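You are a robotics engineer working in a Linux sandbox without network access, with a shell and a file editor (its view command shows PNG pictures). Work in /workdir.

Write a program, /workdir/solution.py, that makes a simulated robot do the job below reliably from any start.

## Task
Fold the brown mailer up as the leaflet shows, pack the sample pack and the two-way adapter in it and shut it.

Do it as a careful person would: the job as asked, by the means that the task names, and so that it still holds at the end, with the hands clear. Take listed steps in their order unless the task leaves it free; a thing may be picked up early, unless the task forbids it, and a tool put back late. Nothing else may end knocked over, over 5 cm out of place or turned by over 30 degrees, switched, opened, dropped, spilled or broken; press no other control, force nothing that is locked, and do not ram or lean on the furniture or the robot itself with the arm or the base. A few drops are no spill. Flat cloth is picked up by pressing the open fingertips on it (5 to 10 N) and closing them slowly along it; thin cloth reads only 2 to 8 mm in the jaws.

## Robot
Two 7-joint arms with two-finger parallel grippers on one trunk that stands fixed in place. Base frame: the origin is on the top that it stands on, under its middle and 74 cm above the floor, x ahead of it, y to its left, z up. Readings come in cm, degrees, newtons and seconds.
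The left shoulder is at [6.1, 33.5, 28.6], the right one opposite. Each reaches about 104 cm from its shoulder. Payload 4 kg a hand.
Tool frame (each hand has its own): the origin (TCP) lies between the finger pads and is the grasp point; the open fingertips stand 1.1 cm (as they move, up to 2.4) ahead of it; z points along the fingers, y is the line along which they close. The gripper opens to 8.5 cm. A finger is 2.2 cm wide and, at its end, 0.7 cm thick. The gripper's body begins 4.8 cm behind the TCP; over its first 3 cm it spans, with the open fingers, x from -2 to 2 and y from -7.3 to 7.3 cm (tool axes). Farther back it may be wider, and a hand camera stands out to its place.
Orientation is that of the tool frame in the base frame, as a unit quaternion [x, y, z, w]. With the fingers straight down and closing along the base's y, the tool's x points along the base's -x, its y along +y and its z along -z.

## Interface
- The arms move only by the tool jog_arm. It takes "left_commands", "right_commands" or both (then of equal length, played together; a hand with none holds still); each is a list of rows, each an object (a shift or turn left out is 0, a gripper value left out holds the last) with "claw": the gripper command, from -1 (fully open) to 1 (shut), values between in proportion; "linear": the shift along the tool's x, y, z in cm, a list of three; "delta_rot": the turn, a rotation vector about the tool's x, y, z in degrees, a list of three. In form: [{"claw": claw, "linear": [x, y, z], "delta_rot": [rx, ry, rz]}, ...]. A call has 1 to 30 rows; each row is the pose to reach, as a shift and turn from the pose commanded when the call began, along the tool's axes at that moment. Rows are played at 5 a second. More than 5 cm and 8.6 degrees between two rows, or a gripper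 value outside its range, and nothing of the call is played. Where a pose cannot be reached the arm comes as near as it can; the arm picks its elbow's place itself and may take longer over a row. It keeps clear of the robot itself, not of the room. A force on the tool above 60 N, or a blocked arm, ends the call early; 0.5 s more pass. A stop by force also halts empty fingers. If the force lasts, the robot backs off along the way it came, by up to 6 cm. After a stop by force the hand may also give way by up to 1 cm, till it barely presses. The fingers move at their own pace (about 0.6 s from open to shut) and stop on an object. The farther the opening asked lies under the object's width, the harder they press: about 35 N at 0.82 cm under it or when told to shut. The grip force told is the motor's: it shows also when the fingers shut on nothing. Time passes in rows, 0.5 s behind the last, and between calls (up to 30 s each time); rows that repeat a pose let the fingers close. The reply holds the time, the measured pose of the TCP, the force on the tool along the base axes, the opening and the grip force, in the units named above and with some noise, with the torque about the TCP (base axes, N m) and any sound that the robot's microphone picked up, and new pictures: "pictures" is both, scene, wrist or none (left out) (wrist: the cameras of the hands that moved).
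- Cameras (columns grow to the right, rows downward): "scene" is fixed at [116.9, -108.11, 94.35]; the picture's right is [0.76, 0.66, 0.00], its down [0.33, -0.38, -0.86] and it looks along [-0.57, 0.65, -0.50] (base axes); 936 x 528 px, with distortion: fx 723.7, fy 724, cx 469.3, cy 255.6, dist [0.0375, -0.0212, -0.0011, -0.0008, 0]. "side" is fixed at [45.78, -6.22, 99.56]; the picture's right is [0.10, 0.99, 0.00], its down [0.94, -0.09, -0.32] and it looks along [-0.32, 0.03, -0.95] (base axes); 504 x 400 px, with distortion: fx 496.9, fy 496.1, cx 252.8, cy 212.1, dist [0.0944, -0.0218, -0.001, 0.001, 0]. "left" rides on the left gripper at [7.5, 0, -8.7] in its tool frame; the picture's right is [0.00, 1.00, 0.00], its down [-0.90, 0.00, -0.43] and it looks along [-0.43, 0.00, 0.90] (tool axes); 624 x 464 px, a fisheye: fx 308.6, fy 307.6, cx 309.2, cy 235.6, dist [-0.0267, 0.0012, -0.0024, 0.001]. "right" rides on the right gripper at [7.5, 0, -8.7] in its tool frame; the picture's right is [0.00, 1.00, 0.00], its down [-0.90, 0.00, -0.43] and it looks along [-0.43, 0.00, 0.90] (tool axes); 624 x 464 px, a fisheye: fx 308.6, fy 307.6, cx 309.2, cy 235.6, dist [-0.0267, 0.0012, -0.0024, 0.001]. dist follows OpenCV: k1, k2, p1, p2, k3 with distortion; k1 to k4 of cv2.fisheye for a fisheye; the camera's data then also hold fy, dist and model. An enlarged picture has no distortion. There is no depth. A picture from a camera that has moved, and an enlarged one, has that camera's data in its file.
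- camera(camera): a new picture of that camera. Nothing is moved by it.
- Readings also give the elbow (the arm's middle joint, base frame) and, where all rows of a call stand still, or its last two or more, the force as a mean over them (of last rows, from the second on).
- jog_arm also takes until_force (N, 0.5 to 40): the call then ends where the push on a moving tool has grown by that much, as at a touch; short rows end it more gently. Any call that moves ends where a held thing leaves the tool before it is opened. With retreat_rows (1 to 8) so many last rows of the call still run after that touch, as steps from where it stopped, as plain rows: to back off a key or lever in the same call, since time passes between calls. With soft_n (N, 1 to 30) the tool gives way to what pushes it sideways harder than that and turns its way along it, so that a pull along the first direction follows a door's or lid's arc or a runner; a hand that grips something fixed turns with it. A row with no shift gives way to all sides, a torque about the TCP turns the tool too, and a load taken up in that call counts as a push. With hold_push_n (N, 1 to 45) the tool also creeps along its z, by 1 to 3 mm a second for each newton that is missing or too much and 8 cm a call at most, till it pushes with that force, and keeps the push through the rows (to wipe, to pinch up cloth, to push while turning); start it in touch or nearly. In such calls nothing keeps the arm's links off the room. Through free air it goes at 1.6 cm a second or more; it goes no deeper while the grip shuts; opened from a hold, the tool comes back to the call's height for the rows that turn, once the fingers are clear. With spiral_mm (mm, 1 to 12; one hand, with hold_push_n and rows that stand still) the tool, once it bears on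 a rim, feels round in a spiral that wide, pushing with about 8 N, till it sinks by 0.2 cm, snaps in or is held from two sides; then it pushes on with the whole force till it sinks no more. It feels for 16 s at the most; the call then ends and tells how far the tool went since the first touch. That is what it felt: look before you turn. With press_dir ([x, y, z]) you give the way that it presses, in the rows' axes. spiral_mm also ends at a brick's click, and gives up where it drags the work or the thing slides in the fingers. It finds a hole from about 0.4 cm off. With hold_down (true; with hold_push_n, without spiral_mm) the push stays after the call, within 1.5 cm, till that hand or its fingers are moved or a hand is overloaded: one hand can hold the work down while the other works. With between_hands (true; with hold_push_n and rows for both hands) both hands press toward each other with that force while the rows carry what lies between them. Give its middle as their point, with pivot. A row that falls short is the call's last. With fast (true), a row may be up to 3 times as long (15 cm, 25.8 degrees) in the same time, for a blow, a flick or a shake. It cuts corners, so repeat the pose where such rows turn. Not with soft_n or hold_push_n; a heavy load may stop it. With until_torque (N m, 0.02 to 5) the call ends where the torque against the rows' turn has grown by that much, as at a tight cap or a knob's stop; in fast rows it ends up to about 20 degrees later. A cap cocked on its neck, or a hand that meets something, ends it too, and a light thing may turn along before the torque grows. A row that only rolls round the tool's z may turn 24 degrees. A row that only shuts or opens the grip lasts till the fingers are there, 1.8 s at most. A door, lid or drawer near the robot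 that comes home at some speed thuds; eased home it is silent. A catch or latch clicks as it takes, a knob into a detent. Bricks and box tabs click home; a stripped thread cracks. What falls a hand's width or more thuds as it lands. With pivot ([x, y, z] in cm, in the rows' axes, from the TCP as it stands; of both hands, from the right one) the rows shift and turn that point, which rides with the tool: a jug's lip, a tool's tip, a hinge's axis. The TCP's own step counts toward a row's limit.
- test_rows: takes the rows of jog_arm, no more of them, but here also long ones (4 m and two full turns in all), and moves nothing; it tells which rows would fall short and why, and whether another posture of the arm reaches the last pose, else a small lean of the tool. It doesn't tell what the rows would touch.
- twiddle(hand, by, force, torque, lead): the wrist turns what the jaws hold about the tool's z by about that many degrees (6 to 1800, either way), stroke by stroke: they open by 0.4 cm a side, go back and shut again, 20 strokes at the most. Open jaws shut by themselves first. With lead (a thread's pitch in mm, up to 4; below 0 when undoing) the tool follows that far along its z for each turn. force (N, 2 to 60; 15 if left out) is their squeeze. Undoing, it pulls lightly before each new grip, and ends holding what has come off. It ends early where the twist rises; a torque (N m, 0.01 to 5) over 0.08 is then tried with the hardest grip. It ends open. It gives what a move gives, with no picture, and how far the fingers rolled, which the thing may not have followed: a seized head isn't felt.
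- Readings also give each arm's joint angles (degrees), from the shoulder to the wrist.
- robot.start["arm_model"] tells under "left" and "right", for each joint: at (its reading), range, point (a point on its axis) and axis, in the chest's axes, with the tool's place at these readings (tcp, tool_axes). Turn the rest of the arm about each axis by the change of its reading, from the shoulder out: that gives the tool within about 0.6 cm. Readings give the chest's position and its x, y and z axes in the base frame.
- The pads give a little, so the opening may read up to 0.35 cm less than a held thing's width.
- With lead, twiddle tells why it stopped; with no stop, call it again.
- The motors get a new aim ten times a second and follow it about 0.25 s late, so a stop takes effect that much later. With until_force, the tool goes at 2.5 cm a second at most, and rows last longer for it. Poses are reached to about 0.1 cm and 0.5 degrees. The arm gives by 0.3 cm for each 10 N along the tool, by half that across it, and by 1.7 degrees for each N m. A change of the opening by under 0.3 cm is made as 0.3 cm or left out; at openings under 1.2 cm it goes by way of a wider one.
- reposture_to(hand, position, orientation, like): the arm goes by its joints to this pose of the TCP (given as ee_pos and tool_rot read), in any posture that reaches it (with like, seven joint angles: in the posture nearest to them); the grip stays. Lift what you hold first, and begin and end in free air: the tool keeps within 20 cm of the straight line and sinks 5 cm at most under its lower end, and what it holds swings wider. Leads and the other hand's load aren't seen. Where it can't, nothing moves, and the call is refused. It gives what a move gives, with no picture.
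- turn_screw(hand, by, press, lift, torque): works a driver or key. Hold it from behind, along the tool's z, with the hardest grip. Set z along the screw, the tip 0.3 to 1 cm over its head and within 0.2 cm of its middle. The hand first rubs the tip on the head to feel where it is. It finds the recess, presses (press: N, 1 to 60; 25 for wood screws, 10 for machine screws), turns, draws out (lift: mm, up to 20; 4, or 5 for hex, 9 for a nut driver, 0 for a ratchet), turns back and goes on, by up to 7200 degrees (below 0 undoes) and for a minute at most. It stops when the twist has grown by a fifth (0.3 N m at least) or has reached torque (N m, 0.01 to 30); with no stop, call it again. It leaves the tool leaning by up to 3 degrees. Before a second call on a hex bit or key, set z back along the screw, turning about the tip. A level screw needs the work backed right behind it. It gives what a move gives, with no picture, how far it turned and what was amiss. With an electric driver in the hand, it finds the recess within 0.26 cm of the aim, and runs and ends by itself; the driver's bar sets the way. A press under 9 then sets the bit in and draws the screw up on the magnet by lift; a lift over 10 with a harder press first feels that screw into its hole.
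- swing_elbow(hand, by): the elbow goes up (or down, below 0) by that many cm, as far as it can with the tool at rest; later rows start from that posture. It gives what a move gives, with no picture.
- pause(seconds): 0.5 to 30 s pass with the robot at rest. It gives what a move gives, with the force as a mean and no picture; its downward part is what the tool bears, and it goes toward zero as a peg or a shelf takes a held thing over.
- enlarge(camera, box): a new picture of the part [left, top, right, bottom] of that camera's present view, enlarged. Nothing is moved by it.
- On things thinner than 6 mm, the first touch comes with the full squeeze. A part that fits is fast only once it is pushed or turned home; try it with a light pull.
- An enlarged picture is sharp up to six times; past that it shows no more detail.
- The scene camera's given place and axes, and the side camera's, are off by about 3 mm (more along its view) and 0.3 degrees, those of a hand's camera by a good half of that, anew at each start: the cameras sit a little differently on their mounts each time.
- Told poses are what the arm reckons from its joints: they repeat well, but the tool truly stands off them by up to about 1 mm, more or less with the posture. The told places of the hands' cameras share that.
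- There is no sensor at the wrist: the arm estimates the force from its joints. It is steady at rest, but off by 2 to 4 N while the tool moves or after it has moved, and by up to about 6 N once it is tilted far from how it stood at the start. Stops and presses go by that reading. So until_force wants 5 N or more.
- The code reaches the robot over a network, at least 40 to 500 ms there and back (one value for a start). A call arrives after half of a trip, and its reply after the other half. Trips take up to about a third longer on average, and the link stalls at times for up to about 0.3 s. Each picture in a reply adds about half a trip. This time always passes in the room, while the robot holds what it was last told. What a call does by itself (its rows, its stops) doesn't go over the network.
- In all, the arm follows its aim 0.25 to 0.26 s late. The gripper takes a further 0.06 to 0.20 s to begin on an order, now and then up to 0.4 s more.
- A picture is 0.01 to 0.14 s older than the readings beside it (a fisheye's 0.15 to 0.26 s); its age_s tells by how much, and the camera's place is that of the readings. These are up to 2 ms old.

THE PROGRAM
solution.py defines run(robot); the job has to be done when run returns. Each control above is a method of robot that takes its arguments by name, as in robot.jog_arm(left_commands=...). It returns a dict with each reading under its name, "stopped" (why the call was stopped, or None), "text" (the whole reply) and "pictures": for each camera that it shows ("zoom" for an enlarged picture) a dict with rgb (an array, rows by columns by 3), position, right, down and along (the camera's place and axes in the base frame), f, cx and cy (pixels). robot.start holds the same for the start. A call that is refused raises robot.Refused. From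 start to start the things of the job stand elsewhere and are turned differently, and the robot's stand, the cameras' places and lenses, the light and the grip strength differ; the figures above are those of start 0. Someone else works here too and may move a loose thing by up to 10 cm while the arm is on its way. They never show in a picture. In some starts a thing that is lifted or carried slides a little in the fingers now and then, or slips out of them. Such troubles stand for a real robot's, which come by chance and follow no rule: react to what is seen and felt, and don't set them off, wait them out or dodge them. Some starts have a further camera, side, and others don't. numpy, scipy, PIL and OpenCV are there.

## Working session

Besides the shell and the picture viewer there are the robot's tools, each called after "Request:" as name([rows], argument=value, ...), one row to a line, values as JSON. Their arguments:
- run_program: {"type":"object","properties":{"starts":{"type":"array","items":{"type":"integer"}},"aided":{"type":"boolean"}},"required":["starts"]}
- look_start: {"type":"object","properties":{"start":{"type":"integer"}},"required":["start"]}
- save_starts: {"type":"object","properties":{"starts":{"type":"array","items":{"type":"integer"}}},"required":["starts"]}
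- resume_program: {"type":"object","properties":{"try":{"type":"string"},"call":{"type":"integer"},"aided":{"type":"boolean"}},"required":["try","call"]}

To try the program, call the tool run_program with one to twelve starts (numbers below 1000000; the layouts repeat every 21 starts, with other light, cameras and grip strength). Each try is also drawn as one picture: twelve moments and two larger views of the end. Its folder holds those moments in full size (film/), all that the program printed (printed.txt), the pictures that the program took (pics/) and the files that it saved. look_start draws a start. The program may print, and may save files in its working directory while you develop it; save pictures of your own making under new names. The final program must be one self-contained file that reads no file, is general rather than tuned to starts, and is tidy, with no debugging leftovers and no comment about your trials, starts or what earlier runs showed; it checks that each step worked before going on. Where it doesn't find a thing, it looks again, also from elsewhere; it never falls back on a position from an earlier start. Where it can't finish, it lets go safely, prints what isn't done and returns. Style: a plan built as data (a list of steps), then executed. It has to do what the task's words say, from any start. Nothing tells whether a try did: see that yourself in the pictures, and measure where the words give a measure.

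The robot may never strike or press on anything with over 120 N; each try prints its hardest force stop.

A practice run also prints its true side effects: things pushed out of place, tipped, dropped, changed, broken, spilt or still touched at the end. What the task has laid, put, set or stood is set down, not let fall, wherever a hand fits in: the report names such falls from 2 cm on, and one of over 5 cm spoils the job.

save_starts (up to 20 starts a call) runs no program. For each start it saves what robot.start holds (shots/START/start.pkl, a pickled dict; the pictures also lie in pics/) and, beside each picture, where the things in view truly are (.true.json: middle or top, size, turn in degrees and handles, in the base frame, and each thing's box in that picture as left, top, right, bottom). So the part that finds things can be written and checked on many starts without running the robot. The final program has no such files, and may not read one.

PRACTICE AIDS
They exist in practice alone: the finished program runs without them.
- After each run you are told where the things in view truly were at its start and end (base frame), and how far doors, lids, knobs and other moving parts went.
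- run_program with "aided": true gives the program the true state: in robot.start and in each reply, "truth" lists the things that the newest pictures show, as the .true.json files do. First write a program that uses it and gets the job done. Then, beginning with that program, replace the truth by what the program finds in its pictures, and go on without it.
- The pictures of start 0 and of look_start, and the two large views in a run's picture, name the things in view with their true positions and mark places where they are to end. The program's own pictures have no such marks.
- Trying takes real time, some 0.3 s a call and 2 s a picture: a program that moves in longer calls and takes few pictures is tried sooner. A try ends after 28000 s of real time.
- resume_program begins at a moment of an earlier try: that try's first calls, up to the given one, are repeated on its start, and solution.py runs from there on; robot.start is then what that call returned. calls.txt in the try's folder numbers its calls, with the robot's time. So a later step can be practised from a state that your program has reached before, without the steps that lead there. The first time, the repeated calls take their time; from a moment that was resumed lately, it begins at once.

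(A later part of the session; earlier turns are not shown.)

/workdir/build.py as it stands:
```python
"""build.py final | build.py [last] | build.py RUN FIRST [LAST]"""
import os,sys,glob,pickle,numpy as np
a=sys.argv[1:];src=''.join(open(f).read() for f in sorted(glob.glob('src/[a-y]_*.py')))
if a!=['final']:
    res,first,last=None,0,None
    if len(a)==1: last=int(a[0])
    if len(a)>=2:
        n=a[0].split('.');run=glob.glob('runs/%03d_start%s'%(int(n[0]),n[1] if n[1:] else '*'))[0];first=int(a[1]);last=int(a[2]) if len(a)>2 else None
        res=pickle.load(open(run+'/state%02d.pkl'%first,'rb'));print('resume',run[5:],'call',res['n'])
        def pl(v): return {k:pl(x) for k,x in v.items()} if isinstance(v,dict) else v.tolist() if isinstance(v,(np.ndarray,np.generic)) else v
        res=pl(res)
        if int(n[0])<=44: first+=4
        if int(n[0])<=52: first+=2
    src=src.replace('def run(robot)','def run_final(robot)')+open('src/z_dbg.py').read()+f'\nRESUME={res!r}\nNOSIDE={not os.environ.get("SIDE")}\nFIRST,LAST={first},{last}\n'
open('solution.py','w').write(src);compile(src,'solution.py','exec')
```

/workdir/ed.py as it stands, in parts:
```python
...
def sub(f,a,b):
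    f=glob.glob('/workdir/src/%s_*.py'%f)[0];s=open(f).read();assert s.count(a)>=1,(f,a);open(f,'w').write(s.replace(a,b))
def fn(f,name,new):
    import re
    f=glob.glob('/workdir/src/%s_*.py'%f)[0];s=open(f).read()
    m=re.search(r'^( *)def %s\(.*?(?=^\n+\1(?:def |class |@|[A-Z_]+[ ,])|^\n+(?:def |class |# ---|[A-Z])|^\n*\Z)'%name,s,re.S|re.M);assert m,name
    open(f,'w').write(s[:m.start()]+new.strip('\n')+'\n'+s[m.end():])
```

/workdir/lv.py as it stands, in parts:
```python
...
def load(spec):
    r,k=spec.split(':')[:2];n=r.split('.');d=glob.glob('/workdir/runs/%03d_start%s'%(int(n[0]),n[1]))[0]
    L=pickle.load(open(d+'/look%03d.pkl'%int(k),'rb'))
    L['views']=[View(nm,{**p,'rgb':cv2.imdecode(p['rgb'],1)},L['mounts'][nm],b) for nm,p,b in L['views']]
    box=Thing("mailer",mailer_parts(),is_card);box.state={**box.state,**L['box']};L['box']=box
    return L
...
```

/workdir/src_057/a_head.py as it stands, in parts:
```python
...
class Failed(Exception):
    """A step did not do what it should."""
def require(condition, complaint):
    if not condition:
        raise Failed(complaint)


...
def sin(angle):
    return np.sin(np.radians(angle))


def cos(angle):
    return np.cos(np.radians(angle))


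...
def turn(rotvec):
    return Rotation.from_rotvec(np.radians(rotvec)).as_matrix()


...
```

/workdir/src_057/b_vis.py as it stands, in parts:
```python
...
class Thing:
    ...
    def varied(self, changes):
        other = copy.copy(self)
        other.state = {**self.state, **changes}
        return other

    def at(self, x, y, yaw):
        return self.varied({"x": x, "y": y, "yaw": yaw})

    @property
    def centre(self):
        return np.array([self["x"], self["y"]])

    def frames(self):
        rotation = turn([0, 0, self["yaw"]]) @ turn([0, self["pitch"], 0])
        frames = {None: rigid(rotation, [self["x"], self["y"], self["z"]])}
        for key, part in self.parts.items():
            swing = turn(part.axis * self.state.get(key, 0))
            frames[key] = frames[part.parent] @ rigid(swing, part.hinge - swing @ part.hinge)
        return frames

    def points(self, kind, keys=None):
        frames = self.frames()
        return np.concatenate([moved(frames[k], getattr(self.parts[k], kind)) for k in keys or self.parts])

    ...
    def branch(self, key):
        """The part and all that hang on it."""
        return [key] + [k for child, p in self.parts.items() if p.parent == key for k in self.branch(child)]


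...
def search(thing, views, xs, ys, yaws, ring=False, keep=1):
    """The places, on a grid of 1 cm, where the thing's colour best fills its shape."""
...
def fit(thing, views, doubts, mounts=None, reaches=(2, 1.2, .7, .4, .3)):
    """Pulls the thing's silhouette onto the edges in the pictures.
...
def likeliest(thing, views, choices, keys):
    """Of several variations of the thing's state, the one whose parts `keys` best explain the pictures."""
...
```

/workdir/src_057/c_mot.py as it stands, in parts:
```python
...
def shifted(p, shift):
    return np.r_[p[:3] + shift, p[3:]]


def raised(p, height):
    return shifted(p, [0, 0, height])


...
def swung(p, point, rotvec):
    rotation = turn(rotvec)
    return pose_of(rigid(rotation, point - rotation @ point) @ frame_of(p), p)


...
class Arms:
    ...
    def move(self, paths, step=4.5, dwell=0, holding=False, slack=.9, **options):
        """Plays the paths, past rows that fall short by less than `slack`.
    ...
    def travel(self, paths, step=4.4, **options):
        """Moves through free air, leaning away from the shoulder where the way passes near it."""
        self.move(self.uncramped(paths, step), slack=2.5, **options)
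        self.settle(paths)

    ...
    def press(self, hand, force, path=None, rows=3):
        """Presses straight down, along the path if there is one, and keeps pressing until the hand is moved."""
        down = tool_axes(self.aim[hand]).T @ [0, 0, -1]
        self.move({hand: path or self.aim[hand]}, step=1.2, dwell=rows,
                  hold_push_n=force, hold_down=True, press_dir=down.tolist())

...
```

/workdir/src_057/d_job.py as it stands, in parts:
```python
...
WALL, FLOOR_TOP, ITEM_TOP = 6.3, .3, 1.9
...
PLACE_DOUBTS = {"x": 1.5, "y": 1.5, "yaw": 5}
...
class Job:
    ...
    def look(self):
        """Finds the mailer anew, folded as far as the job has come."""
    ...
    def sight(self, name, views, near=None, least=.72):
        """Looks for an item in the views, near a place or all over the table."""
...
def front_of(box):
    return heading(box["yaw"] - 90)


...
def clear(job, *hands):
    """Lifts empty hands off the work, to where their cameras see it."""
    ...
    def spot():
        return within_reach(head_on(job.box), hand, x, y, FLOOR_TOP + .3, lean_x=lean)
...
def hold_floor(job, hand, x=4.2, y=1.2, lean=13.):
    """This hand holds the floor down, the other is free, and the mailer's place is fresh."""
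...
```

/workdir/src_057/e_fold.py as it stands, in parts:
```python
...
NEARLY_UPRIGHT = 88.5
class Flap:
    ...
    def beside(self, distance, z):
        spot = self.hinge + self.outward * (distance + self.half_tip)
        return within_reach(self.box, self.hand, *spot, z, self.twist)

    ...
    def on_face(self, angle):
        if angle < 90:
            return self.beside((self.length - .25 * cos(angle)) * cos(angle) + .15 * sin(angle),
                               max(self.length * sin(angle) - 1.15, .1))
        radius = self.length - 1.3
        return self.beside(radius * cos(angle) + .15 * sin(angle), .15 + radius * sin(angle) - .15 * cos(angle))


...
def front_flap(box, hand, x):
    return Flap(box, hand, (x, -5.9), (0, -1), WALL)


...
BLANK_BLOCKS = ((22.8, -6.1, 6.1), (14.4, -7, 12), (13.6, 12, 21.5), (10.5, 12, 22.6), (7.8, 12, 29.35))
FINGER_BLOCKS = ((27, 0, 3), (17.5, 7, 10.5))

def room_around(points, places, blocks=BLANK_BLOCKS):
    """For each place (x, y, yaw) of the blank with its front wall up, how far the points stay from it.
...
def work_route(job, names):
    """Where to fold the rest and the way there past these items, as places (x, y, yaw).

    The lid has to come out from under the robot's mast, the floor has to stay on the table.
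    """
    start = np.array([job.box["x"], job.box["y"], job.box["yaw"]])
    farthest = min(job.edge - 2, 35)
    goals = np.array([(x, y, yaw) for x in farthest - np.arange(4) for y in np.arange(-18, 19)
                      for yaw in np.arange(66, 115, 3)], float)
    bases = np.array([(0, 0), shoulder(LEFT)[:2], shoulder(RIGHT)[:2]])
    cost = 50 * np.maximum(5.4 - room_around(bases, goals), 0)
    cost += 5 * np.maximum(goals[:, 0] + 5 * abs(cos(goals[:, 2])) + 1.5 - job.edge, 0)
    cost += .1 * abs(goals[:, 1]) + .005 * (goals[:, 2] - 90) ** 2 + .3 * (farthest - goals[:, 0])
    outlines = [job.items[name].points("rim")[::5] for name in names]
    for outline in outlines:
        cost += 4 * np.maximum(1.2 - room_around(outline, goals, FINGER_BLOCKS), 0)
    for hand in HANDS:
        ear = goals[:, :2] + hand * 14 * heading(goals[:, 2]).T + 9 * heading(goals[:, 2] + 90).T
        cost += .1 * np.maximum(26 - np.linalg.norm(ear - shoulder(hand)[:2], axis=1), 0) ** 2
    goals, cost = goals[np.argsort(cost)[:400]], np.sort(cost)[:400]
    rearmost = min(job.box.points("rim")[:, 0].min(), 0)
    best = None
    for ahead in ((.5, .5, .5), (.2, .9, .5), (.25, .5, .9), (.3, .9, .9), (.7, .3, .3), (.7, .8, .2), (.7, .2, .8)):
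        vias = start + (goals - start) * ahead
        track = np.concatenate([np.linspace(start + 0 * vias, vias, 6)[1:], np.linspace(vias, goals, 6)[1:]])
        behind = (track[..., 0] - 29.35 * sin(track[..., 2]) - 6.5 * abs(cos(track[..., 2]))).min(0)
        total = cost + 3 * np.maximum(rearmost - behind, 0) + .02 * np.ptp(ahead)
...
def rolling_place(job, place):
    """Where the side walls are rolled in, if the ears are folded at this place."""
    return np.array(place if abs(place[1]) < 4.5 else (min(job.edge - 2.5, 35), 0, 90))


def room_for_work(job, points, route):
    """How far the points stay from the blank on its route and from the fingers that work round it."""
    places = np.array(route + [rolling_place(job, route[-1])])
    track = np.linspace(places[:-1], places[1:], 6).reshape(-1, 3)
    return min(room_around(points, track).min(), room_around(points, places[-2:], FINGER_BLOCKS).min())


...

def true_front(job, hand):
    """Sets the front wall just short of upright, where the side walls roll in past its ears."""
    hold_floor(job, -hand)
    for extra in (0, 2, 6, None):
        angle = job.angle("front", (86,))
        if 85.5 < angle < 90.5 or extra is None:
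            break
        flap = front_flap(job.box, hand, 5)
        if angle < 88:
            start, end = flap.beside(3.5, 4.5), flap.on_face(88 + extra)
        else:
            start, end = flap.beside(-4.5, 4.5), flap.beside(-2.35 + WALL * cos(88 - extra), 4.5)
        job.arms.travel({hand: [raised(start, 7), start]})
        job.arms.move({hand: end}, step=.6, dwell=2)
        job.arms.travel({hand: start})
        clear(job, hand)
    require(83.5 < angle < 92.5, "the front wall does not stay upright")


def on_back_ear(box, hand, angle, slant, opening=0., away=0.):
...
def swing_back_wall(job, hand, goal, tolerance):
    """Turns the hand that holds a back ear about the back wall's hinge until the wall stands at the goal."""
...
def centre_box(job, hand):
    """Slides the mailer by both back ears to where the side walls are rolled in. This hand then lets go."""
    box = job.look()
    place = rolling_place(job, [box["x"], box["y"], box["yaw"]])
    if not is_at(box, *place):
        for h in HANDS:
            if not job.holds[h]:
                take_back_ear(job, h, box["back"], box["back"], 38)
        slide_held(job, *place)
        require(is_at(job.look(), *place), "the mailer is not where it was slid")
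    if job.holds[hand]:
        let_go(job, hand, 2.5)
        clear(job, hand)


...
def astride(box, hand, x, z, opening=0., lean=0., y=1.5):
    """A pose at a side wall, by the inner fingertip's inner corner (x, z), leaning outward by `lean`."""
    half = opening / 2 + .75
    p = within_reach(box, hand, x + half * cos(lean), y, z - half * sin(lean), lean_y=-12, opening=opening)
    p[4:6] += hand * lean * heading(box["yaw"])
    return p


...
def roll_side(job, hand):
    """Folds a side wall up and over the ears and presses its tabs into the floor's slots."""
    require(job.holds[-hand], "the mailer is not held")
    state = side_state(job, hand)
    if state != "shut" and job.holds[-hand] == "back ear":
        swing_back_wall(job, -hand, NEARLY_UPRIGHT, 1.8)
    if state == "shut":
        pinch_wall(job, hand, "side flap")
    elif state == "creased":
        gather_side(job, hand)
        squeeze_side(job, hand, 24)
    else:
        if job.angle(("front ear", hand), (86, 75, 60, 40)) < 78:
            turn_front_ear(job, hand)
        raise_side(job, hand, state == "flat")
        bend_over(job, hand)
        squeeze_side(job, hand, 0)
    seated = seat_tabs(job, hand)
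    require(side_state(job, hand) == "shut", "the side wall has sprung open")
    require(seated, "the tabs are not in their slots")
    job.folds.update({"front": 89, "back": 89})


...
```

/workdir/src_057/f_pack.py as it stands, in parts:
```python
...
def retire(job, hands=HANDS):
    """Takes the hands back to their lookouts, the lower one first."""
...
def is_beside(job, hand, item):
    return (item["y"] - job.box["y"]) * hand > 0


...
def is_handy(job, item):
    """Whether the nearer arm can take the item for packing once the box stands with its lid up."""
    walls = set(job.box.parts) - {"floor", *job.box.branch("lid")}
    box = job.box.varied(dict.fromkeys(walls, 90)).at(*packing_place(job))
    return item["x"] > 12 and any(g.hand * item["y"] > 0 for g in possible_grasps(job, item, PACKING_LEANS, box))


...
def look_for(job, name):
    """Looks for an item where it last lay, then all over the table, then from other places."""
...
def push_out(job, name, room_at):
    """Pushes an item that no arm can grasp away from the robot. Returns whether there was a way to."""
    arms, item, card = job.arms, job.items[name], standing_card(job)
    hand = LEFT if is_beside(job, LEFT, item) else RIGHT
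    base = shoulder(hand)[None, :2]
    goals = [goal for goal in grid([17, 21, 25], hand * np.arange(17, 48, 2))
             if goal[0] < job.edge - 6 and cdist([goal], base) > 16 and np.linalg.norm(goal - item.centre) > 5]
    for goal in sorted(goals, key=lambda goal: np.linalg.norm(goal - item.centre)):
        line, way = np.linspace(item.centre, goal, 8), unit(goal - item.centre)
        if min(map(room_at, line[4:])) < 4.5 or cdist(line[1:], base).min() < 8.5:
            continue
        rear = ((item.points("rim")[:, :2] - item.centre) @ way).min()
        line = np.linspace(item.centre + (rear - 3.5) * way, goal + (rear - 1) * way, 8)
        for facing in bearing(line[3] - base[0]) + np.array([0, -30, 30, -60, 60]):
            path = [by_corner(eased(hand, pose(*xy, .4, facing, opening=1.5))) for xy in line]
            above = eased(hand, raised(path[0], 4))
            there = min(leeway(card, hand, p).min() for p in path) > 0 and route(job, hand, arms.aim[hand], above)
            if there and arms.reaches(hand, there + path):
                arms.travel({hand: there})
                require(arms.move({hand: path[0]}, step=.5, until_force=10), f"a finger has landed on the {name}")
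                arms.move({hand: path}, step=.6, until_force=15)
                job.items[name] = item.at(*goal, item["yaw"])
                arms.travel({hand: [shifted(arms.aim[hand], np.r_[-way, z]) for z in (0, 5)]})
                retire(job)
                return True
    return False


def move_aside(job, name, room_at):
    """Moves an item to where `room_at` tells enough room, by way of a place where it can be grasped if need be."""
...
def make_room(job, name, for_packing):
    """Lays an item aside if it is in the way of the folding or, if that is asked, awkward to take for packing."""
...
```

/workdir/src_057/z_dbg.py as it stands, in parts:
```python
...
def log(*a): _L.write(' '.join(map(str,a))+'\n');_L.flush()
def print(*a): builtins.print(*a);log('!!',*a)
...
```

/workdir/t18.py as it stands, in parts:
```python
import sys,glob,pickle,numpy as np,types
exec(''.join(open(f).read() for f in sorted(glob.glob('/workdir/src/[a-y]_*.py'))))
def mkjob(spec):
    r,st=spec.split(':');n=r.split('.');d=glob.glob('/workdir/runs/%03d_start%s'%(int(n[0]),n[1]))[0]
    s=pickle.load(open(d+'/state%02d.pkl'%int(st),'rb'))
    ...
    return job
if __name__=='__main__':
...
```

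```bash
cd /workdir && for d in runs/04[4-9]_* runs/05*; do awk -v d=$d '/^== /{st=$2} /[ ](s|t)@\[/{ if ($0 !~ /pick<|follow<carry_aside|follow<pack|set_down|survey|push_out|put_down/) print d, "st" st, substr($0,1,170)}' $d/log.txt; done | cut -c6-200 | head -50; grep -h "moved" runs/05*/printed.txt | sort | uniq -c
```

```text
044_start1 st15 . #372 t534 follow<relocate t@[29.5,27.6,9.1] 1/1
044_start1 st16 . #415 t587 fold_wings b@[28.7,-0.3,0.2] 84/0 s@[28.1,-3.4,1.3] 176/0 t@[29.8,3.2,1.3] -7/0
044_start1 st16 . #417 t596 fold_wings LF(-1,-4,4)w0.3 lid=51 b@[28.5,-0.4,0.2] 84/0 s@[28.3,-3.5,1.3] 176/0 t@[30.1,3.1,1.3] -7/0
044_start13 st14 . #469 t688 follow<relocate s@[28.4,22.1,18.6] 0/0
044_start13 st14 . #470 t690 follow<relocate s@[28.5,22.1,9.6] 1/4
044_start13 st14 . #483 t702 choose_grasp<pack s@[28.8,21.4,1.0] 13/0
044_start13 st16 . #560 t792 fold_wings lid=-3 WL=97 WR=98 s@[28.0,1.9,1.3] -15/0 t@[25.6,-4.5,1.3] 168/0
044_start13 st16 . #561 t795 fold_wings lid=51 b@[27.1,-1.0,0.2] 76/0 s@[28.2,1.9,1.3] -15/0 t@[25.9,-4.5,1.3] 168/0
044_start13 st16 . #565 t803 clear<back_off WR=88 b@[26.2,0.5,1.4] 83/8 s@[26.7,3.3,2.9] -8/8 t@[25.4,-3.3,2.0] 176/8
044_start13 st16 . #566 t805 let_go<back_off WL=83 WR=84 b@[26.3,-0.3,0.2] 83/0 s@[26.8,2.7,1.3] -8/0 t@[25.4,-4.2,1.3] 175/0
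044_start14 st14 . #307 t488 clear<back_off s@[27.6,-26.6,1.0] -30/0
044_start15 st15 . #409 t583 clear<back_off TL=93 b@[27.2,0.6,0.2] 79/0 s@[26.1,-2.5,1.3] 171/0
044_start15 st16 . #447 t634 fold_wings b@[26.9,0.6,0.2] 79/0 s@[25.8,-2.5,1.3] 171/0 t@[26.5,4.4,1.3] 167/0
044_start15 st16 . #449 t642 fold_wings lid=51 s@[26.1,-2.5,1.3] 171/0 t@[26.9,4.3,1.3] 167/0
044_start15 st16 . #458 t657 drop_wing<fold_wings LF(2,-1,6)w0.3 WL=90 b@[26.6,0.7,0.2] 79/0 t@[26.7,4.4,1.3] 167/0
044_start15 st16 . #462 t668 clear<back_off WL=82 WR=82 b@[27.5,-0.8,0.2] 90/0 s@[27.6,-4.0,1.3] -178/0 t@[27.0,2.9,1.3] 178/0
044_start19 st16 . #372 t489 fold_wings b@[29.8,-0.1,0.2] 91/0 s@[29.7,-3.2,1.3] -179/0 t@[28.9,3.5,1.3] -180/0
044_start19 st16 . #375 t498 drop_wing<fold_wings WL=91 t@[29.1,3.4,1.3] -180/0
044_start19 st16 . #378 t507 fold_wings t@[29.2,3.5,1.3] 180/0
044_start19 st16 . #382 t510 fold_wings s@[29.9,-3.2,1.3] -179/0
044_start19 st16 . #383 t510 drop_wing<fold_wings WR=91 b@[29.3,-0.2,0.2] 90/0 s@[29.5,-3.3,1.3] -179/0 t@[28.9,3.4,1.3] 179/0
044_start3 st16 . #360 t464 fold_wings b@[29.7,-0.1,0.2] 89/0 s@[29.5,-3.2,1.3] -180/0 t@[30.4,3.4,1.3] -3/0
044_start3 st16 . #362 t472 fold_wings lid=51 b@[29.4,0.1,0.2] 90/0 s@[29.4,-3.0,1.3] -180/0 t@[30.3,3.6,1.3] -3/0
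044_start3 st16 . #371 t486 drop_wing<fold_wings WR=90 b@[29.0,-0.1,0.2] 89/0 s@[29.0,-3.2,1.3] -180/0 t@[30.0,3.4,1.3] -3/0
045_start1 st1 . #35 t49 follow<relocate s@[25.8,-29.9,9.6] 0/0
045_start13 st1 . #37 t40 follow<relocate s@[29.8,-33.9,9.5] 0/0
045_start18 st1 . #46 t62 follow<relocate s@[16.0,48.1,9.4] 31/0
045_start4 st1 . #48 t77 follow<relocate s@[22.6,-30.1,9.2] -180/0
045_start6 st2 . #53 t59 follow<relocate t@[26.2,38.0,9.4] -179/0
046_start107 st20 . #486 t603 fold_wings lid=-3 WL=97 WR=98 b@[29.6,-0.1,0.2] 90/0 s@[29.3,-3.2,1.3] -177/0
046_start107 st20 . #487 t606 fold_wings lid=51 b@[29.4,-0.1,0.2] 90/0 s@[29.1,-3.2,1.3] -177/0 t@[29.9,3.5,1.3] -1/0
046_start107 st20 . #497 t621 drop_wing<fold_wings WR=90 b@[29.1,-0.2,0.2] 90/0 s@[28.9,-3.3,1.3] -177/0
046_start107 st22 . #541 t688 shut_lid tk=114 s@[29.1,-3.2,1.3] -177/0
046_start119 st18 . #421 t605 retire<back_off s@[22.8,-31.8,1.0] -31/0
046_start119 st20 . #515 t718 fold_wings b@[29.9,-0.1,0.2] 90/0 s@[29.7,-3.2,1.3] 2/0 t@[28.8,3.6,1.3] 180/0
046_start119 st20 . #516 t724 fold_wings RF(0,-0,6)w0.3 lid=-3 WL=98 WR=97 t@[28.7,3.6,1.3] -180/0
046_start119 st20 . #517 t727 fold_wings LF(1,-6,-1)w0.3 RF(1,3,6)w0.3 lid=51 b@[29.5,0.0,0.2] 90/0 t@[28.9,3.6,1.3] -180/0
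046_start119 st21 . #541 t768 hold_box<crease_tuck s@[29.4,-3.3,1.3] 2/0
046_start119 st22 . #569 t811 shut_lid t@[28.5,3.5,1.3] -179/0
046_start122 st20 . #483 t490 fold_wings b@[29.7,0.1,0.2] 90/0 s@[29.5,-3.3,1.3] 1/0
046_start122 st20 . #484 t495 fold_wings lid=-3 WL=97 WR=99 b@[29.6,-0.2,0.2] 89/0 s@[29.3,-3.6,1.3] 0/0 t@[28.9,3.4,1.3] 179/0
046_start122 st20 . #495 t511 drop_wing<fold_wings WR=90 b@[28.9,-0.2,0.2] 89/0 s@[28.9,-3.6,1.3] 0/0 t@[28.5,3.4,1.3] 179/0
047_start120 st0 . #170 t190 experiment<run fw=79 feL=84 feR=-15 b@[29.9,4.9,0.2] 72/0 s@[20.9,-39.9,1.0] 133/0 t@[24.0,34.0,1.0] -179/0
048_start120 st0 . #170 t190 experiment<run fw=79 feL=84 feR=-15 b@[29.9,4.9,0.2] 72/0 s@[20.9,-39.9,1.0] 133/0 t@[24.0,34.0,1.0] -179/0
049_start127 st20 . #485 t713 fold_wings RF(-2,5,2)w0.3 lid=51 b@[29.5,0.0,0.2] 90/0 t@[30.7,3.6,1.3] -3/0
049_start127 st21 . #509 t755 hold_box<crease_tuck s@[29.4,-3.3,1.3] 1/0
049_start127 st22 . #537 t800 shut_lid t@[30.4,3.6,1.3] -2/0
049_start130 st20 . #485 t545 fold_wings b@[29.9,0.0,0.2] 90/0 t@[28.9,3.6,1.3] 180/0
049_start130 st20 . #486 t550 fold_wings lid=-3 WL=96 WR=98 b@[29.7,-0.1,0.2] 89/0 s@[29.5,-3.1,1.3] 180/0
049_start130 st20 . #487 t553 fold_wings lid=51 s@[29.7,-3.1,1.3] -180/0 t@[29.1,3.6,1.3] 180/0
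      1 Trouble with 'lay the adapter within reach': the adapter has moved.
      1 Trouble with 'pack the adapter': the adapter has moved.
      1 Trouble with 'pack the sample pack': the sample pack has moved.
```

```bash
cd /workdir && python3 sm.py 57.227 s 8 8 | cut -c1-170; python3 sm.py 57.227 s 18 18 | cut -c1-170 | head -30
```

```text
== 8 lay the adapter within reach [[35, 15, 7], [21, 14, -2]] #113 t122
L 21 #116 is_amiss<make_room s0.85 err 0.04,0.15,0.2 
I 22 adapter 26.1,24.3,89 s0.69 true ([26.2, 23.5, 1.0], -91.0)
G adapter (1, -91, 12, [30.0, 34.0, 9.0, 0.0]) 1s
I 23 adapter 26.2,24.2,89 s0.72 true ([26.2, 23.5, 1.0], -91.0)
. #126 t134 pick<carry_aside t@[30.0,25.2,1.0] -95/0
I 24 adapter 32.1,27.0,80 s0.52 true ([31.9, 25.9, 1.0], -96.0)
!! Trouble with 'lay the adapter within reach': the adapter has moved.
. #129 t139 retire<back_off t@[31.9,25.9,1.0] -96/0
L 25 #134 is_amiss<make_room s0.84 err 0.02,0.16,0.2 fw+9
I 26 adapter 31.9,26.7,85 s0.73 true ([31.9, 25.9, 1.0], -96.0)
== 18 roll the second side wall in [[37, 16, 11], [22, 38, -14]] #318 t376
L 52 #324 side_state<roll_side s0.94 err -0.05,0.11,0.0
L 53 #327 s0.92 err -0.05,0.10,0.0
A feL 86.0 true 83.3
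. #328 t382 raise_side<roll_side LF(1,-1,36)w0.0 t@[31.9,25.6,1.4] -96/14
. #329 t384 raise_side<roll_side b@[35.1,-1.8,1.1] 93/6
* #330 t385 raise_side<roll_side t@[31.8,26.1,1.0] -94/0 stopped in row 4 (left hand): the force on the tool passed its limit at 69 N (the readings are from after the sto
!! Trouble with 'roll the second side wall in': stopped in row 4 (left hand): the force on the tool passed its limit at 69 N (the readings are from after the stop); the c
L 54 #337 side_state<roll_side s0.60 err -0.20,0.23,-0.4
L 55 #340 s0.59 err -0.19,0.06,-0.4
A feL 86.0 true 83.3
. #341 t397 raise_side<roll_side LF(4,-2,34)w0.0 t@[31.8,25.9,1.3] -94/13
. #342 t402 raise_side<roll_side LF(-2,4,11)w0.0 feL=89 beL=89 OL=85 TL=4 IL=3 TR=89 IR=90 b@[35.1,-2.2,0.2] 93/0 t@[31.8,26.1,1.0] -94/0
. #343 t405 bend_over<roll_side LF(-3,42,17)w0.0 feL=119 beL=119 OL=91 TL=63 b@[35.1,-4.0,0.2] 93/0
. #344 t408 bend_over<roll_side feL=90 beL=90 TL=99 IL=9 b@[35.0,-2.0,0.8] 93/4
. #345 t410 squeeze_side<roll_side LF(-1,-3,6)w6.2 IL=38
. #346 t411 squeeze_side<roll_side OL=89 IL=61
. #347 t413 squeeze_side<roll_side LF(-1,-3,6)w4.1 b@[35.1,-1.8,0.9] 93/5
. #348 t414 squeeze_side<roll_side LF(-1,-4,6)w3.7 TL=94 IL=67
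. #349 t415 squeeze_side<roll_side LF(-1,-7,6)w2.0 TL=72 IL=101 IR=92
. #350 t417 squeeze_side<roll_side TL=79 LEFT
. #352 t419 squeeze_side<roll_side TL=81 b@[35.0,-1.6,1.0] 93/5 heard: click, click
. #354 t421 squeeze_side<roll_side LF(0,-7,-2)w1.1 b@[35.1,-1.6,0.9] 93/3
. #355 t422 squeeze_side<roll_side LF(0,-6,-1)w1.1 
. #356 t424 seat_tabs<roll_side LF(-2,-5,3)w1.0 IL=99 b@[35.1,-1.7,0.5] 93/2
. #357 t424 seat_tabs<roll_side LF(-2,-5,3)w1.0 
. #358 t426 seat_tabs<roll_side TL=83 IL=97 b@[35.0,-1.8,0.8] 93/4
. #361 t431 seat_tabs<roll_side LF(-0,-0,8)w0.0 b@[35.1,-1.9,0.5] 93/2
. #362 t433 press<seat_tabs TL=94 IL=87 TR=86 IR=94 b@[35.1,-2.1,0.2] 93/0
. #363 t434 rise<seat_tabs b@[35.1,-2.1,0.5] 93/2
```

```bash
cd /workdir && for d in runs/04[4-9]_* runs/05*; do awk -v d=$d '/^== /{st=$3 " " $4 " " $5} /[ ](s|t)@\[/{ if ($0 !~ /pick<|follow<|set_down|survey|push_out|put_down|fold_wings|_tuck|shut_lid|experiment/ && st !~ /lid/) print d, st, substr($0,1,150)}' $d/log.txt; done | cut -c6-200 | head -40; echo; grep -B3 -h "has moved" runs/04[4-9]*/log.txt runs/05*/log.txt | grep -E "@|!!" | cut -c1-140
```

```text
044_start13 pack the sample . #483 t702 choose_grasp<pack s@[28.8,21.4,1.0] 13/0
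044_start14 pack the sample . #307 t488 clear<back_off s@[27.6,-26.6,1.0] -30/0
044_start15 pack the adapter . #409 t583 clear<back_off TL=93 b@[27.2,0.6,0.2] 79/0 s@[26.1,-2.5,1.3] 171/0
046_start119 pack the sample . #421 t605 retire<back_off s@[22.8,-31.8,1.0] -31/0
049_start144 pack the adapter . #806 t801 press<drag_out t@[10.8,46.2,1.0] -126/0
053_start117 fold the back . #310 t389 swing_back_wall<raise_back LF(-2,-5,2)w0.3 bw=49 t@[19.3,-28.4,1.0] 155/0
053_start126 find the mailer . #2 t7 untangle b@[19.3,-5.1,0.2] 114/0 s@[17.2,-33.7,1.0] 30/0 t@[22.1,26.2,1.0] -167/0
053_start153 find the mailer . #2 t6 untangle b@[15.5,6.4,0.2] 88/0 s@[1.2,-20.9,1.0] -21/0 t@[22.2,32.4,1.0] -163/0
056_start214 find the mailer . #2 t7 untangle b@[30.2,6.9,0.2] 79/0 s@[3.9,-17.0,1.0] -143/0 t@[26.9,44.1,1.0] -84/0
056_start219 find the mailer . #2 t7 untangle b@[26.1,-1.2,0.2] 113/0 s@[17.8,-30.6,1.0] 97/0 t@[20.4,25.7,1.0] -62/0
056_start219 pack the sample . #410 t644 retire<back_off lid=38 b@[26.3,6.2,0.2] 76/0 s@[26.1,2.6,1.3] 163/0
056_start220 find the mailer . #2 t7 untangle b@[20.3,2.2,0.2] 79/0 s@[23.6,-37.1,1.0] -173/0 t@[21.4,38.8,1.0] -174/0
056_start221 find the mailer . #2 t6 untangle b@[19.4,7.9,0.2] 85/0 s@[19.5,-40.5,1.0] 122/0 t@[22.9,39.0,1.0] 111/0
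056_start224 find the mailer . #2 t8 untangle b@[20.8,-4.5,0.2] 120/0 s@[28.3,-33.3,1.0] -31/0 t@[6.8,22.9,1.0] -138/0
056_start226 find the mailer . #2 t7 untangle b@[17.5,-1.7,0.2] 128/0 s@[18.4,-30.3,1.0] 105/0 t@[24.1,29.3,1.0] -161/0
056_start227 find the mailer . #2 t7 untangle b@[18.4,-5.1,0.2] 123/0 s@[26.8,-31.6,1.0] -20/0 t@[26.2,23.5,1.0] -91/0
057_start211 find the mailer . #2 t7 untangle b@[23.4,5.0,0.2] 103/0 s@[2.4,-20.2,1.0] -86/0 t@[16.7,35.3,1.0] 62/0
057_start211 pack the adapter . #407 t530 retire<back_off t@[23.0,34.6,1.0] 65/0
057_start219 find the mailer . #2 t7 untangle b@[26.1,-1.2,0.2] 113/0 s@[17.8,-30.6,1.0] 97/0 t@[20.4,25.7,1.0] -62/0
057_start224 find the mailer . #2 t8 untangle b@[20.8,-4.5,0.2] 120/0 s@[28.3,-33.3,1.0] -31/0 t@[6.8,22.9,1.0] -138/0
057_start226 find the mailer . #2 t8 untangle b@[17.5,-1.7,0.2] 128/0 s@[18.4,-30.3,1.0] 105/0 t@[24.1,29.3,1.0] -161/0
057_start227 find the mailer . #2 t7 untangle b@[18.4,-5.1,0.2] 123/0 s@[26.8,-31.6,1.0] -20/0 t@[26.2,23.5,1.0] -91/0
057_start227 lay the adapter . #129 t139 retire<back_off t@[31.9,25.9,1.0] -96/0
057_start227 roll the second . #328 t382 raise_side<roll_side LF(1,-1,36)w0.0 t@[31.9,25.6,1.4] -96/14
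057_start227 roll the second * #330 t385 raise_side<roll_side t@[31.8,26.1,1.0] -94/0 stopped in row 4 (left hand): the force on the tool passed its limit at 69 N (the readings ar
057_start227 roll the second . #341 t397 raise_side<roll_side LF(4,-2,34)w0.0 t@[31.8,25.9,1.3] -94/13
057_start227 roll the second . #342 t402 raise_side<roll_side LF(-2,4,11)w0.0 feL=89 beL=89 OL=85 TL=4 IL=3 TR=89 IR=90 b@[35.1,-2.2,0.2] 93/0 t@[31.8,26.1,1.0] -94/0

. #483 t702 choose_grasp<pack s@[28.8,21.4,1.0] 13/0
!! Trouble with 'pack the sample pack': the sample pack has moved.
. #304 t486 pick<pack s@[28.3,-32.9,1.0] -31/0
!! Trouble with 'pack the sample pack': the sample pack has moved.
!! Trouble with 'pack the adapter': the adapter has moved.
. #418 t601 pick<pack s@[26.9,-33.0,1.0] -31/0
!! Trouble with 'pack the sample pack': the sample pack has moved.
!! Trouble with 'pack the adapter': the adapter has moved.
. #376 t597 pick<pack s@[32.1,-28.4,1.0] 96/0
!! Trouble with 'pack the sample pack': the sample pack has moved.
. #404 t526 pick<pack t@[21.9,34.8,1.0] 65/0
!! Trouble with 'pack the adapter': the adapter has moved.
. #126 t134 pick<carry_aside t@[30.0,25.2,1.0] -95/0
!! Trouble with 'lay the adapter within reach': the adapter has moved.
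```

```bash
cd /workdir && cat t16.py | head -30; python3 t16.py 53 55 56 57 2>&1 | tail -30
```

```text
import glob,pickle,re,sys
for d in sorted(sum([glob.glob('runs/%s*'%r) for r in sys.argv[1:]],[])):
    txt=open(d+'/log.txt').read()
    for m in re.finditer(r'== \d+ roll the (first|second).*?(?=\n==|\Z)',txt,re.S):
        b=m[0];k=re.search(r'\nL (\d+)',b)
        if not k: continue
        L=pickle.load(open(d+'/look%03d.pkl'%int(k[1]),'rb'));T=L['truth']
        first=b.split('!!')[0];side=re.search(r'bend_over.*?T([LR])=',first)
        if not side: continue
        s=side[1];nm={'L':'right','R':'left'}[s]
        ts=[(l.split()[3][:4],x) for l in first.split('\n') for x in re.findall(r'T%s=(\d+)'%s,l) if 'raise_side' not in l]
        print(d[5:8],d[14:],m[1][0],s,'fw',T['front wall']['now'],'bw',T['back wall']['now'],'fe',T[nm+' front ear']['now'],'be',T[nm+' back ear']['now'],'T',' '.join(f"{a[0:2]}{x}" for a,x in ts),'FAIL' if '!!' in b else '')
```

```bash
cd /workdir && cat > t20.py <<'E'
from lv import *
import re
for d in sorted(sum([glob.glob('runs/%s*'%r) for r in sys.argv[1:]],[])):
    txt=open(d+'/log.txt').read();out=[]
    for m in re.finditer(r'== \d+ roll the (first|second).*?(?=\n==|\Z)',txt,re.S):
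        k=re.search(r'\nL (\d+)',m[0])
        if not k: continue
        L=load(f"{int(d[5:8])}.{d[14:]}:{k[1]}");T=L['truth']
        if 'front wall' not in T: continue
        box=L['box'];views=L['views']
        b2=likeliest(box,views,[{'front':a} for a in (86,78,70)],box.branch('front'))
        b2=fit(b2,views,{**PLACE_DOUBTS,**dict.fromkeys(L['folds'],4)})
        out.append('%s fw true %.1f look %.1f again %.1f | bw %.1f %.1f tilt %s%s'%(m[1][0],T['front wall']['now'],box['front'],b2['front'],T['back wall']['now'],box['back'],T['brown mailer']['tilt'],' FAIL' if '!!' in m[0] else ''))
    print(d[5:8],d[14:],'  ;  '.join(out))
E
python3 t20.py 053 055 056 057
```

```text
053 117 f fw true 86.1 look 85.9 again 85.9 | bw 90.3 90.3 tilt 0  ;  s fw true 88.1 look 88.4 again 88.4 | bw 90.4 90.4 tilt 0
053 126 f fw true 85.4 look 86.5 again 86.4 | bw 89.7 90.6 tilt 0  ;  s fw true 88.1 look 89.3 again 89.2 | bw 90.6 91.8 tilt 0
053 131 f fw true 86.9 look 87.7 again 87.5 | bw 88.8 90.3 tilt 1  ;  s fw true 88.1 look 89.9 again 89.6 | bw 90.6 90.8 tilt 0
053 133 f fw true 87.2 look 87.9 again 87.9 | bw 89.3 90.0 tilt 0  ;  s fw true 88.1 look 88.6 again 88.3 | bw 90.6 91.1 tilt 0
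053 134 f fw true 87.9 look 88.6 again 88.4 | bw 88.2 88.7 tilt 0  ;  s fw true 88.1 look 88.5 again 87.7 | bw 88.7 89.3 tilt 0
053 153 f fw true 87.1 look 87.7 again 87.5 | bw 90.2 90.9 tilt 0  ;  s fw true 88.1 look 89.4 again 88.7 | bw 90.7 90.6 tilt 0
055 117 
056 212 f fw true 87.8 look 87.1 again 81.4 | bw 89.9 90.5 tilt 0  ;  s fw true 88.2 look 88.3 again 88.2 | bw 90.6 90.3 tilt 0
056 214 f fw true 86.7 look 86.7 again 86.6 | bw 88.7 89.4 tilt 0  ;  s fw true 88.0 look 87.9 again 87.3 | bw 89.6 89.9 tilt 0
056 219 f fw true 87.7 look 88.3 again 88.0 | bw 89.4 89.7 tilt 0  ;  s fw true 88.1 look 88.6 again 88.1 | bw 90.4 90.5 tilt 0
056 220 f fw true 86.8 look 87.2 again 87.1 | bw 89.9 90.8 tilt 0  ;  s fw true 88.1 look 89.2 again 88.9 | bw 90.5 90.9 tilt 0
056 221 f fw true 87.1 look 87.3 again 87.0 | bw 88.3 88.8 tilt 0  ;  s fw true 88.0 look 88.7 again 88.2 | bw 88.9 89.7 tilt 0
056 224 f fw true 87.0 look 87.9 again 87.8 | bw 91.0 91.2 tilt 0 FAIL
056 226 f fw true 88.0 look 88.7 again 88.3 | bw 89.5 90.1 tilt 0  ;  s fw true 88.2 look 88.6 again 88.4 | bw 90.2 91.2 tilt 0
056 227 f fw true 85.1 look 85.2 again 85.2 | bw 91.2 92.1 tilt 0 FAIL
057 211 f fw true 88.6 look 88.5 again 88.3 | bw 88.0 88.7 tilt 0  ;  s fw true 88.1 look 88.2 again 87.7 | bw 88.8 88.8 tilt 0
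057 219 f fw true 88.1 look 88.3 again 87.9 | bw 87.0 87.4 tilt 0  ;  s fw true 88.2 look 88.7 again 88.1 | bw 88.4 89.1 tilt 0
057 224 f fw true 88.9 look 89.4 again 89.2 | bw 89.0 89.1 tilt 0  ;  s fw true 88.1 look 89.8 again 89.0 | bw 89.5 90.0 tilt 0
057 226 f fw true 87.6 look 88.0 again 87.8 | bw 87.3 87.6 tilt 0  ;  s fw true 88.0 look 88.8 again 88.7 | bw 88.4 88.3 tilt 0
057 227 f fw true 86.4 look 86.3 again 86.2 | bw 89.0 89.9 tilt 1  ;  s fw true 88.1 look 88.5 again 88.3 | bw 90.4 90.7 tilt 0 FAIL
057 228 f fw true 73.3 look 80.8 again 67.1 | bw 82.7 88.8 tilt 5 FAIL
```

```bash
cd /workdir && cat ed.py && cat > p58.py <<'E'
from ed import *
sub('e','''    cost = 50 * np.maximum(5.4 - room_around(bases, goals), 0)
''','''    room = room_around(bases, goals)
    cost = 50 * np.maximum(5 - room, 0) + 8 * np.maximum(5.5 - room, 0)
''')
sub('e','cost += .1 * np.maximum(26 - np.linalg.norm(ear','cost += .15 * np.maximum(26 - np.linalg.norm(ear')
sub('e','FINGER_BLOCKS = ((27, 0, 3), (17.5, 7, 10.5))','FINGER_BLOCKS = ((29.5, -1, 3.5), (17.5, 7, 10.5))')
fn('e','true_front','''def true_front(job, hand):
    """Sets the front wall just short of upright, where the side walls roll in past its ears."""
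    if job.holds[-hand] != "back ear":
        hold_floor(job, -hand)
    for extra in (0, 2, 6, None):
        angle = job.angle("front", (86,))
        if 85.5 < angle < 90.5 or extra is None:
            break
        flap = front_flap(job.box, hand, 5)
        if angle < 88:
            start, end = flap.beside(3.5, 4.5), flap.on_face(88 + extra)
        else:
            start, end = flap.beside(-4.5, 4.5), flap.beside(-2.35 + WALL * cos(88 - extra), 4.5)
        job.arms.travel({hand: [raised(start, 7), start]})
        job.arms.move({hand: end}, step=.6, dwell=2)
        job.arms.travel({hand: start})
        clear(job, hand)
    require(83.5 < angle < 92.5, "the front wall does not stay upright")
''')
fn('e','raise_side','''def reach_beside(job, hand):
    """Brings a fingertip down to the table beside a side flap. An item that it meets there is pushed aside."""
    arms, goal = job.arms, astride(job.box, hand, 24, 1.3, lean=45)
    arms.travel({hand: [astride(job.box, hand, 25, 12, lean=45), raised(goal, 3)]})
    if not arms.move({hand: goal}, step=.5, until_force=12) and arms.aim[hand][2] > goal[2] + .6:
        clear(job, hand)
        views, here = job.eyes.views(), [job.box.place] * 2
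        for name in list(job.found):
            item = job.sight(name, views, job.items[name].centre)
            if item and is_beside(job, hand, item) and room_for_work(job, item.points("rim"), here) < .8:
                push_out(job, name, lambda spot: room_for_work(job, spot[None], here) + 3)
        raise Failed("something lies beside the side flap")


def raise_side(job, hand, flat):
    """Pushes a side flap upright. A flat one is tipped up by the holding hand, so that a fingertip gets under it."""
    arms, box = job.arms, job.box

    def under(angle, radius, lean):
        return astride(box, hand, 9.33 + radius * cos(angle), .15 + radius * sin(angle), lean=lean)

    reach_beside(job, hand)
    if flat:
        level, pivot = arms.aim[-hand], at(box, -hand, 9.33, 0, 0)[:3]
        tipped = [swung(level, pivot, hand * angle * np.r_[front_of(box), 0]) for angle in (2, 4, 6.5)]
        try:
            arms.move({-hand: tipped}, dwell=1)
            arms.move({hand: astride(box, hand, 20.9, 1.3, lean=45)}, step=1)
            arms.move({-hand: tipped[1::-1] + [level], hand: [under(a, 11.6, 45) for a in (8, 11, 14)]})
        except Failed:
            arms.move({-hand: level}, step=.5)
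            raise
        arms.press(-hand, 12)
    path = ((14, 11.6, 45), (24, 11.6, 45), (35, 11.5, 45), (45, 11.2, 45), (55, 10.7, 42), (65, 10.2, 36),
            (75, 9.8, 30), (83, 9.5, 25), (89, 9.3, 20))
    arms.move({hand: [under(*k) for k in path]}, step=1.2)
''')
sub('e','''        swing_back_wall(job, -hand, NEARLY_UPRIGHT, 1.8)
''','''        swing_back_wall(job, -hand, NEARLY_UPRIGHT, 1.8)
        if not 84 < job.box["front"] < 92:
            true_front(job, hand)
''')
sub('b','''    def frames(self):
        rotation = turn([0, 0, self["yaw"]])''','''    @property
    def place(self):
        return np.array([self["x"], self["y"], self["yaw"]])

    def frames(self):
        rotation = turn([0, 0, self["yaw"]])''')
sub('e','''    start = np.array([job.box["x"], job.box["y"], job.box["yaw"]])
''','''    start = job.box.place
''')
sub('e','rolling_place(job, [box["x"], box["y"], box["yaw"]])','rolling_place(job, box.place)')
fn('f','make_room','''def make_room(job, name, at_work_place):
    """Lays an item aside if it is in the way of the folding or, at the work place, awkward to take for packing."""
    def places(names):
        return [job.box.place] * 2 if at_work_place else work_route(job, names)

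    def is_amiss():
        job.look()
        item = look_for(job, name)
        return item and (at_work_place and not is_handy(job, item)
                         or room_for_work(job, item.points("rim"), places(job.found)) < .8)

    if is_amiss():
        way = places(job.found - {name})
        move_aside(job, name, lambda spot: room_for_work(job, spot, way))
        require(not is_amiss(), f"the {name} is still in the way")
''')
sub('f','''                arms.travel({hand: [shifted(arms.aim[hand], np.r_[-way, z]) for z in (0, 5)]})
                retire(job)
''','''                arms.travel({hand: [shifted(arms.aim[hand], np.r_[-way, z]) for z in (0, 5)]})
                retire(job, [hand])
''')
E
PYTHONPATH=. python3 p58.py && python3 t18.py 57.228:6 53.117:6 53.153:6 57.227:6 57.224:6 | grep -v "^   0"; grep -h -i "hardest" runs/05*/printed.txt | head -3; grep -n "rolling_place" src/*.py
```

```text
import glob
def sub(f,a,b):
    f=glob.glob('/workdir/src/%s_*.py'%f)[0];s=open(f).read();assert s.count(a)>=1,(f,a);open(f,'w').write(s.replace(a,b))
def fn(f,name,new):
    import re
    f=glob.glob('/workdir/src/%s_*.py'%f)[0];s=open(f).read()
    m=re.search(r'^( *)def %s\(.*?(?=^\n+\1(?:def |class |@|[A-Z_]+[ ,])|^\n+(?:def |class |# ---|[A-Z])|^\n*\Z)'%name,s,re.S|re.M);assert m,name
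    open(f,'w').write(s[:m.start()]+new.strip('\n')+'\n'+s[m.end():])
57.228:6 E 27.799999999999944 {'sample pack': array([ 20.2, -33.9]), 'adapter': array([-1., 48.])}
   2 27.8 [[13.9, 12.8, 106.0], [19.9, 10.9, 86.0], [25.8, 9.0, 66.0]]
   2 28.5 [[13.9, 12.8, 106.0], [19.7, 11.4, 86.0], [25.5, 10.0, 66.0]]
   2 27.1 [[13.9, 12.8, 106.0], [19.5, 11.4, 86.0], [25.1, 10.0, 66.0]]
53.117:6 E 28.79999999999989 {'sample pack': array([23.2, 41.3]), 'adapter': array([0., 0.])}
   1 28.8 [[24.3, 4.2, 90.2], [25.6, -2.4, 102.1], [26.8, -9.0, 114.0]]
   1 29.5 [[24.3, 4.2, 90.2], [25.4, 6.6, 78.1], [26.5, 9.0, 66.0]]
   1 28.1 [[24.3, 4.2, 90.2], [25.6, 5.7, 82.9], [26.1, 9.0, 66.0]]
53.153:6 E 32.799999999999926 {'sample pack': array([  1.2, -21. ]), 'adapter': array([27.2, 38.1])}
   2 32.8 [[15.5, 6.3, 88.0], [22.6, 6.2, 81.5], [29.8, 6.0, 75.0]]
   2 33.5 [[15.5, 6.3, 88.0], [23.0, 5.7, 80.0], [30.5, 5.0, 72.0]]
   2 32.1 [[15.5, 6.3, 88.0], [22.8, 6.2, 81.5], [30.1, 6.0, 75.0]]
57.227:6 E 37.79999999999991 {'sample pack': array([ 31.9, -37.9]), 'adapter': array([26.1, 24.3])}
   2 37.8 [[18.4, -5.1, 122.3], [26.7, -3.5, 104.7], [35.0, -2.0, 87.0]]
   2 38.5 [[18.4, -5.1, 122.3], [26.7, -3.5, 104.7], [35.0, -2.0, 87.0]]
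   2 37.1 [[18.4, -5.1, 122.3], [26.7, -3.5, 104.7], [35.0, -2.0, 87.0]]
57.224:6 E 37.59999999999991 {'sample pack': array([ 28.3, -33.3]), 'adapter': array([ 7.3, 23.5])}
   2 37.6 [[20.7, -4.6, 119.3], [27.8, -2.3, 104.7], [35.0, 0.0, 90.0]]
   2 38.3 [[20.7, -4.6, 119.3], [27.8, -2.3, 104.7], [35.0, 0.0, 90.0]]
   2 36.9 [[20.7, -4.6, 119.3], [27.8, -2.3, 104.7], [34.9, 0.0, 90.0]]
src/e_fold.py:178:def rolling_place(job, place):
src/e_fold.py:185:    places = np.array(route + [rolling_place(job, route[-1])])
src/e_fold.py:391:    place = rolling_place(job, box.place)
```

```bash
cd /workdir && python3 build.py && cp -r src src_058 && python3 -c "import ast;ast.parse(open('solution.py').read())"
```

```text
(no output)
```

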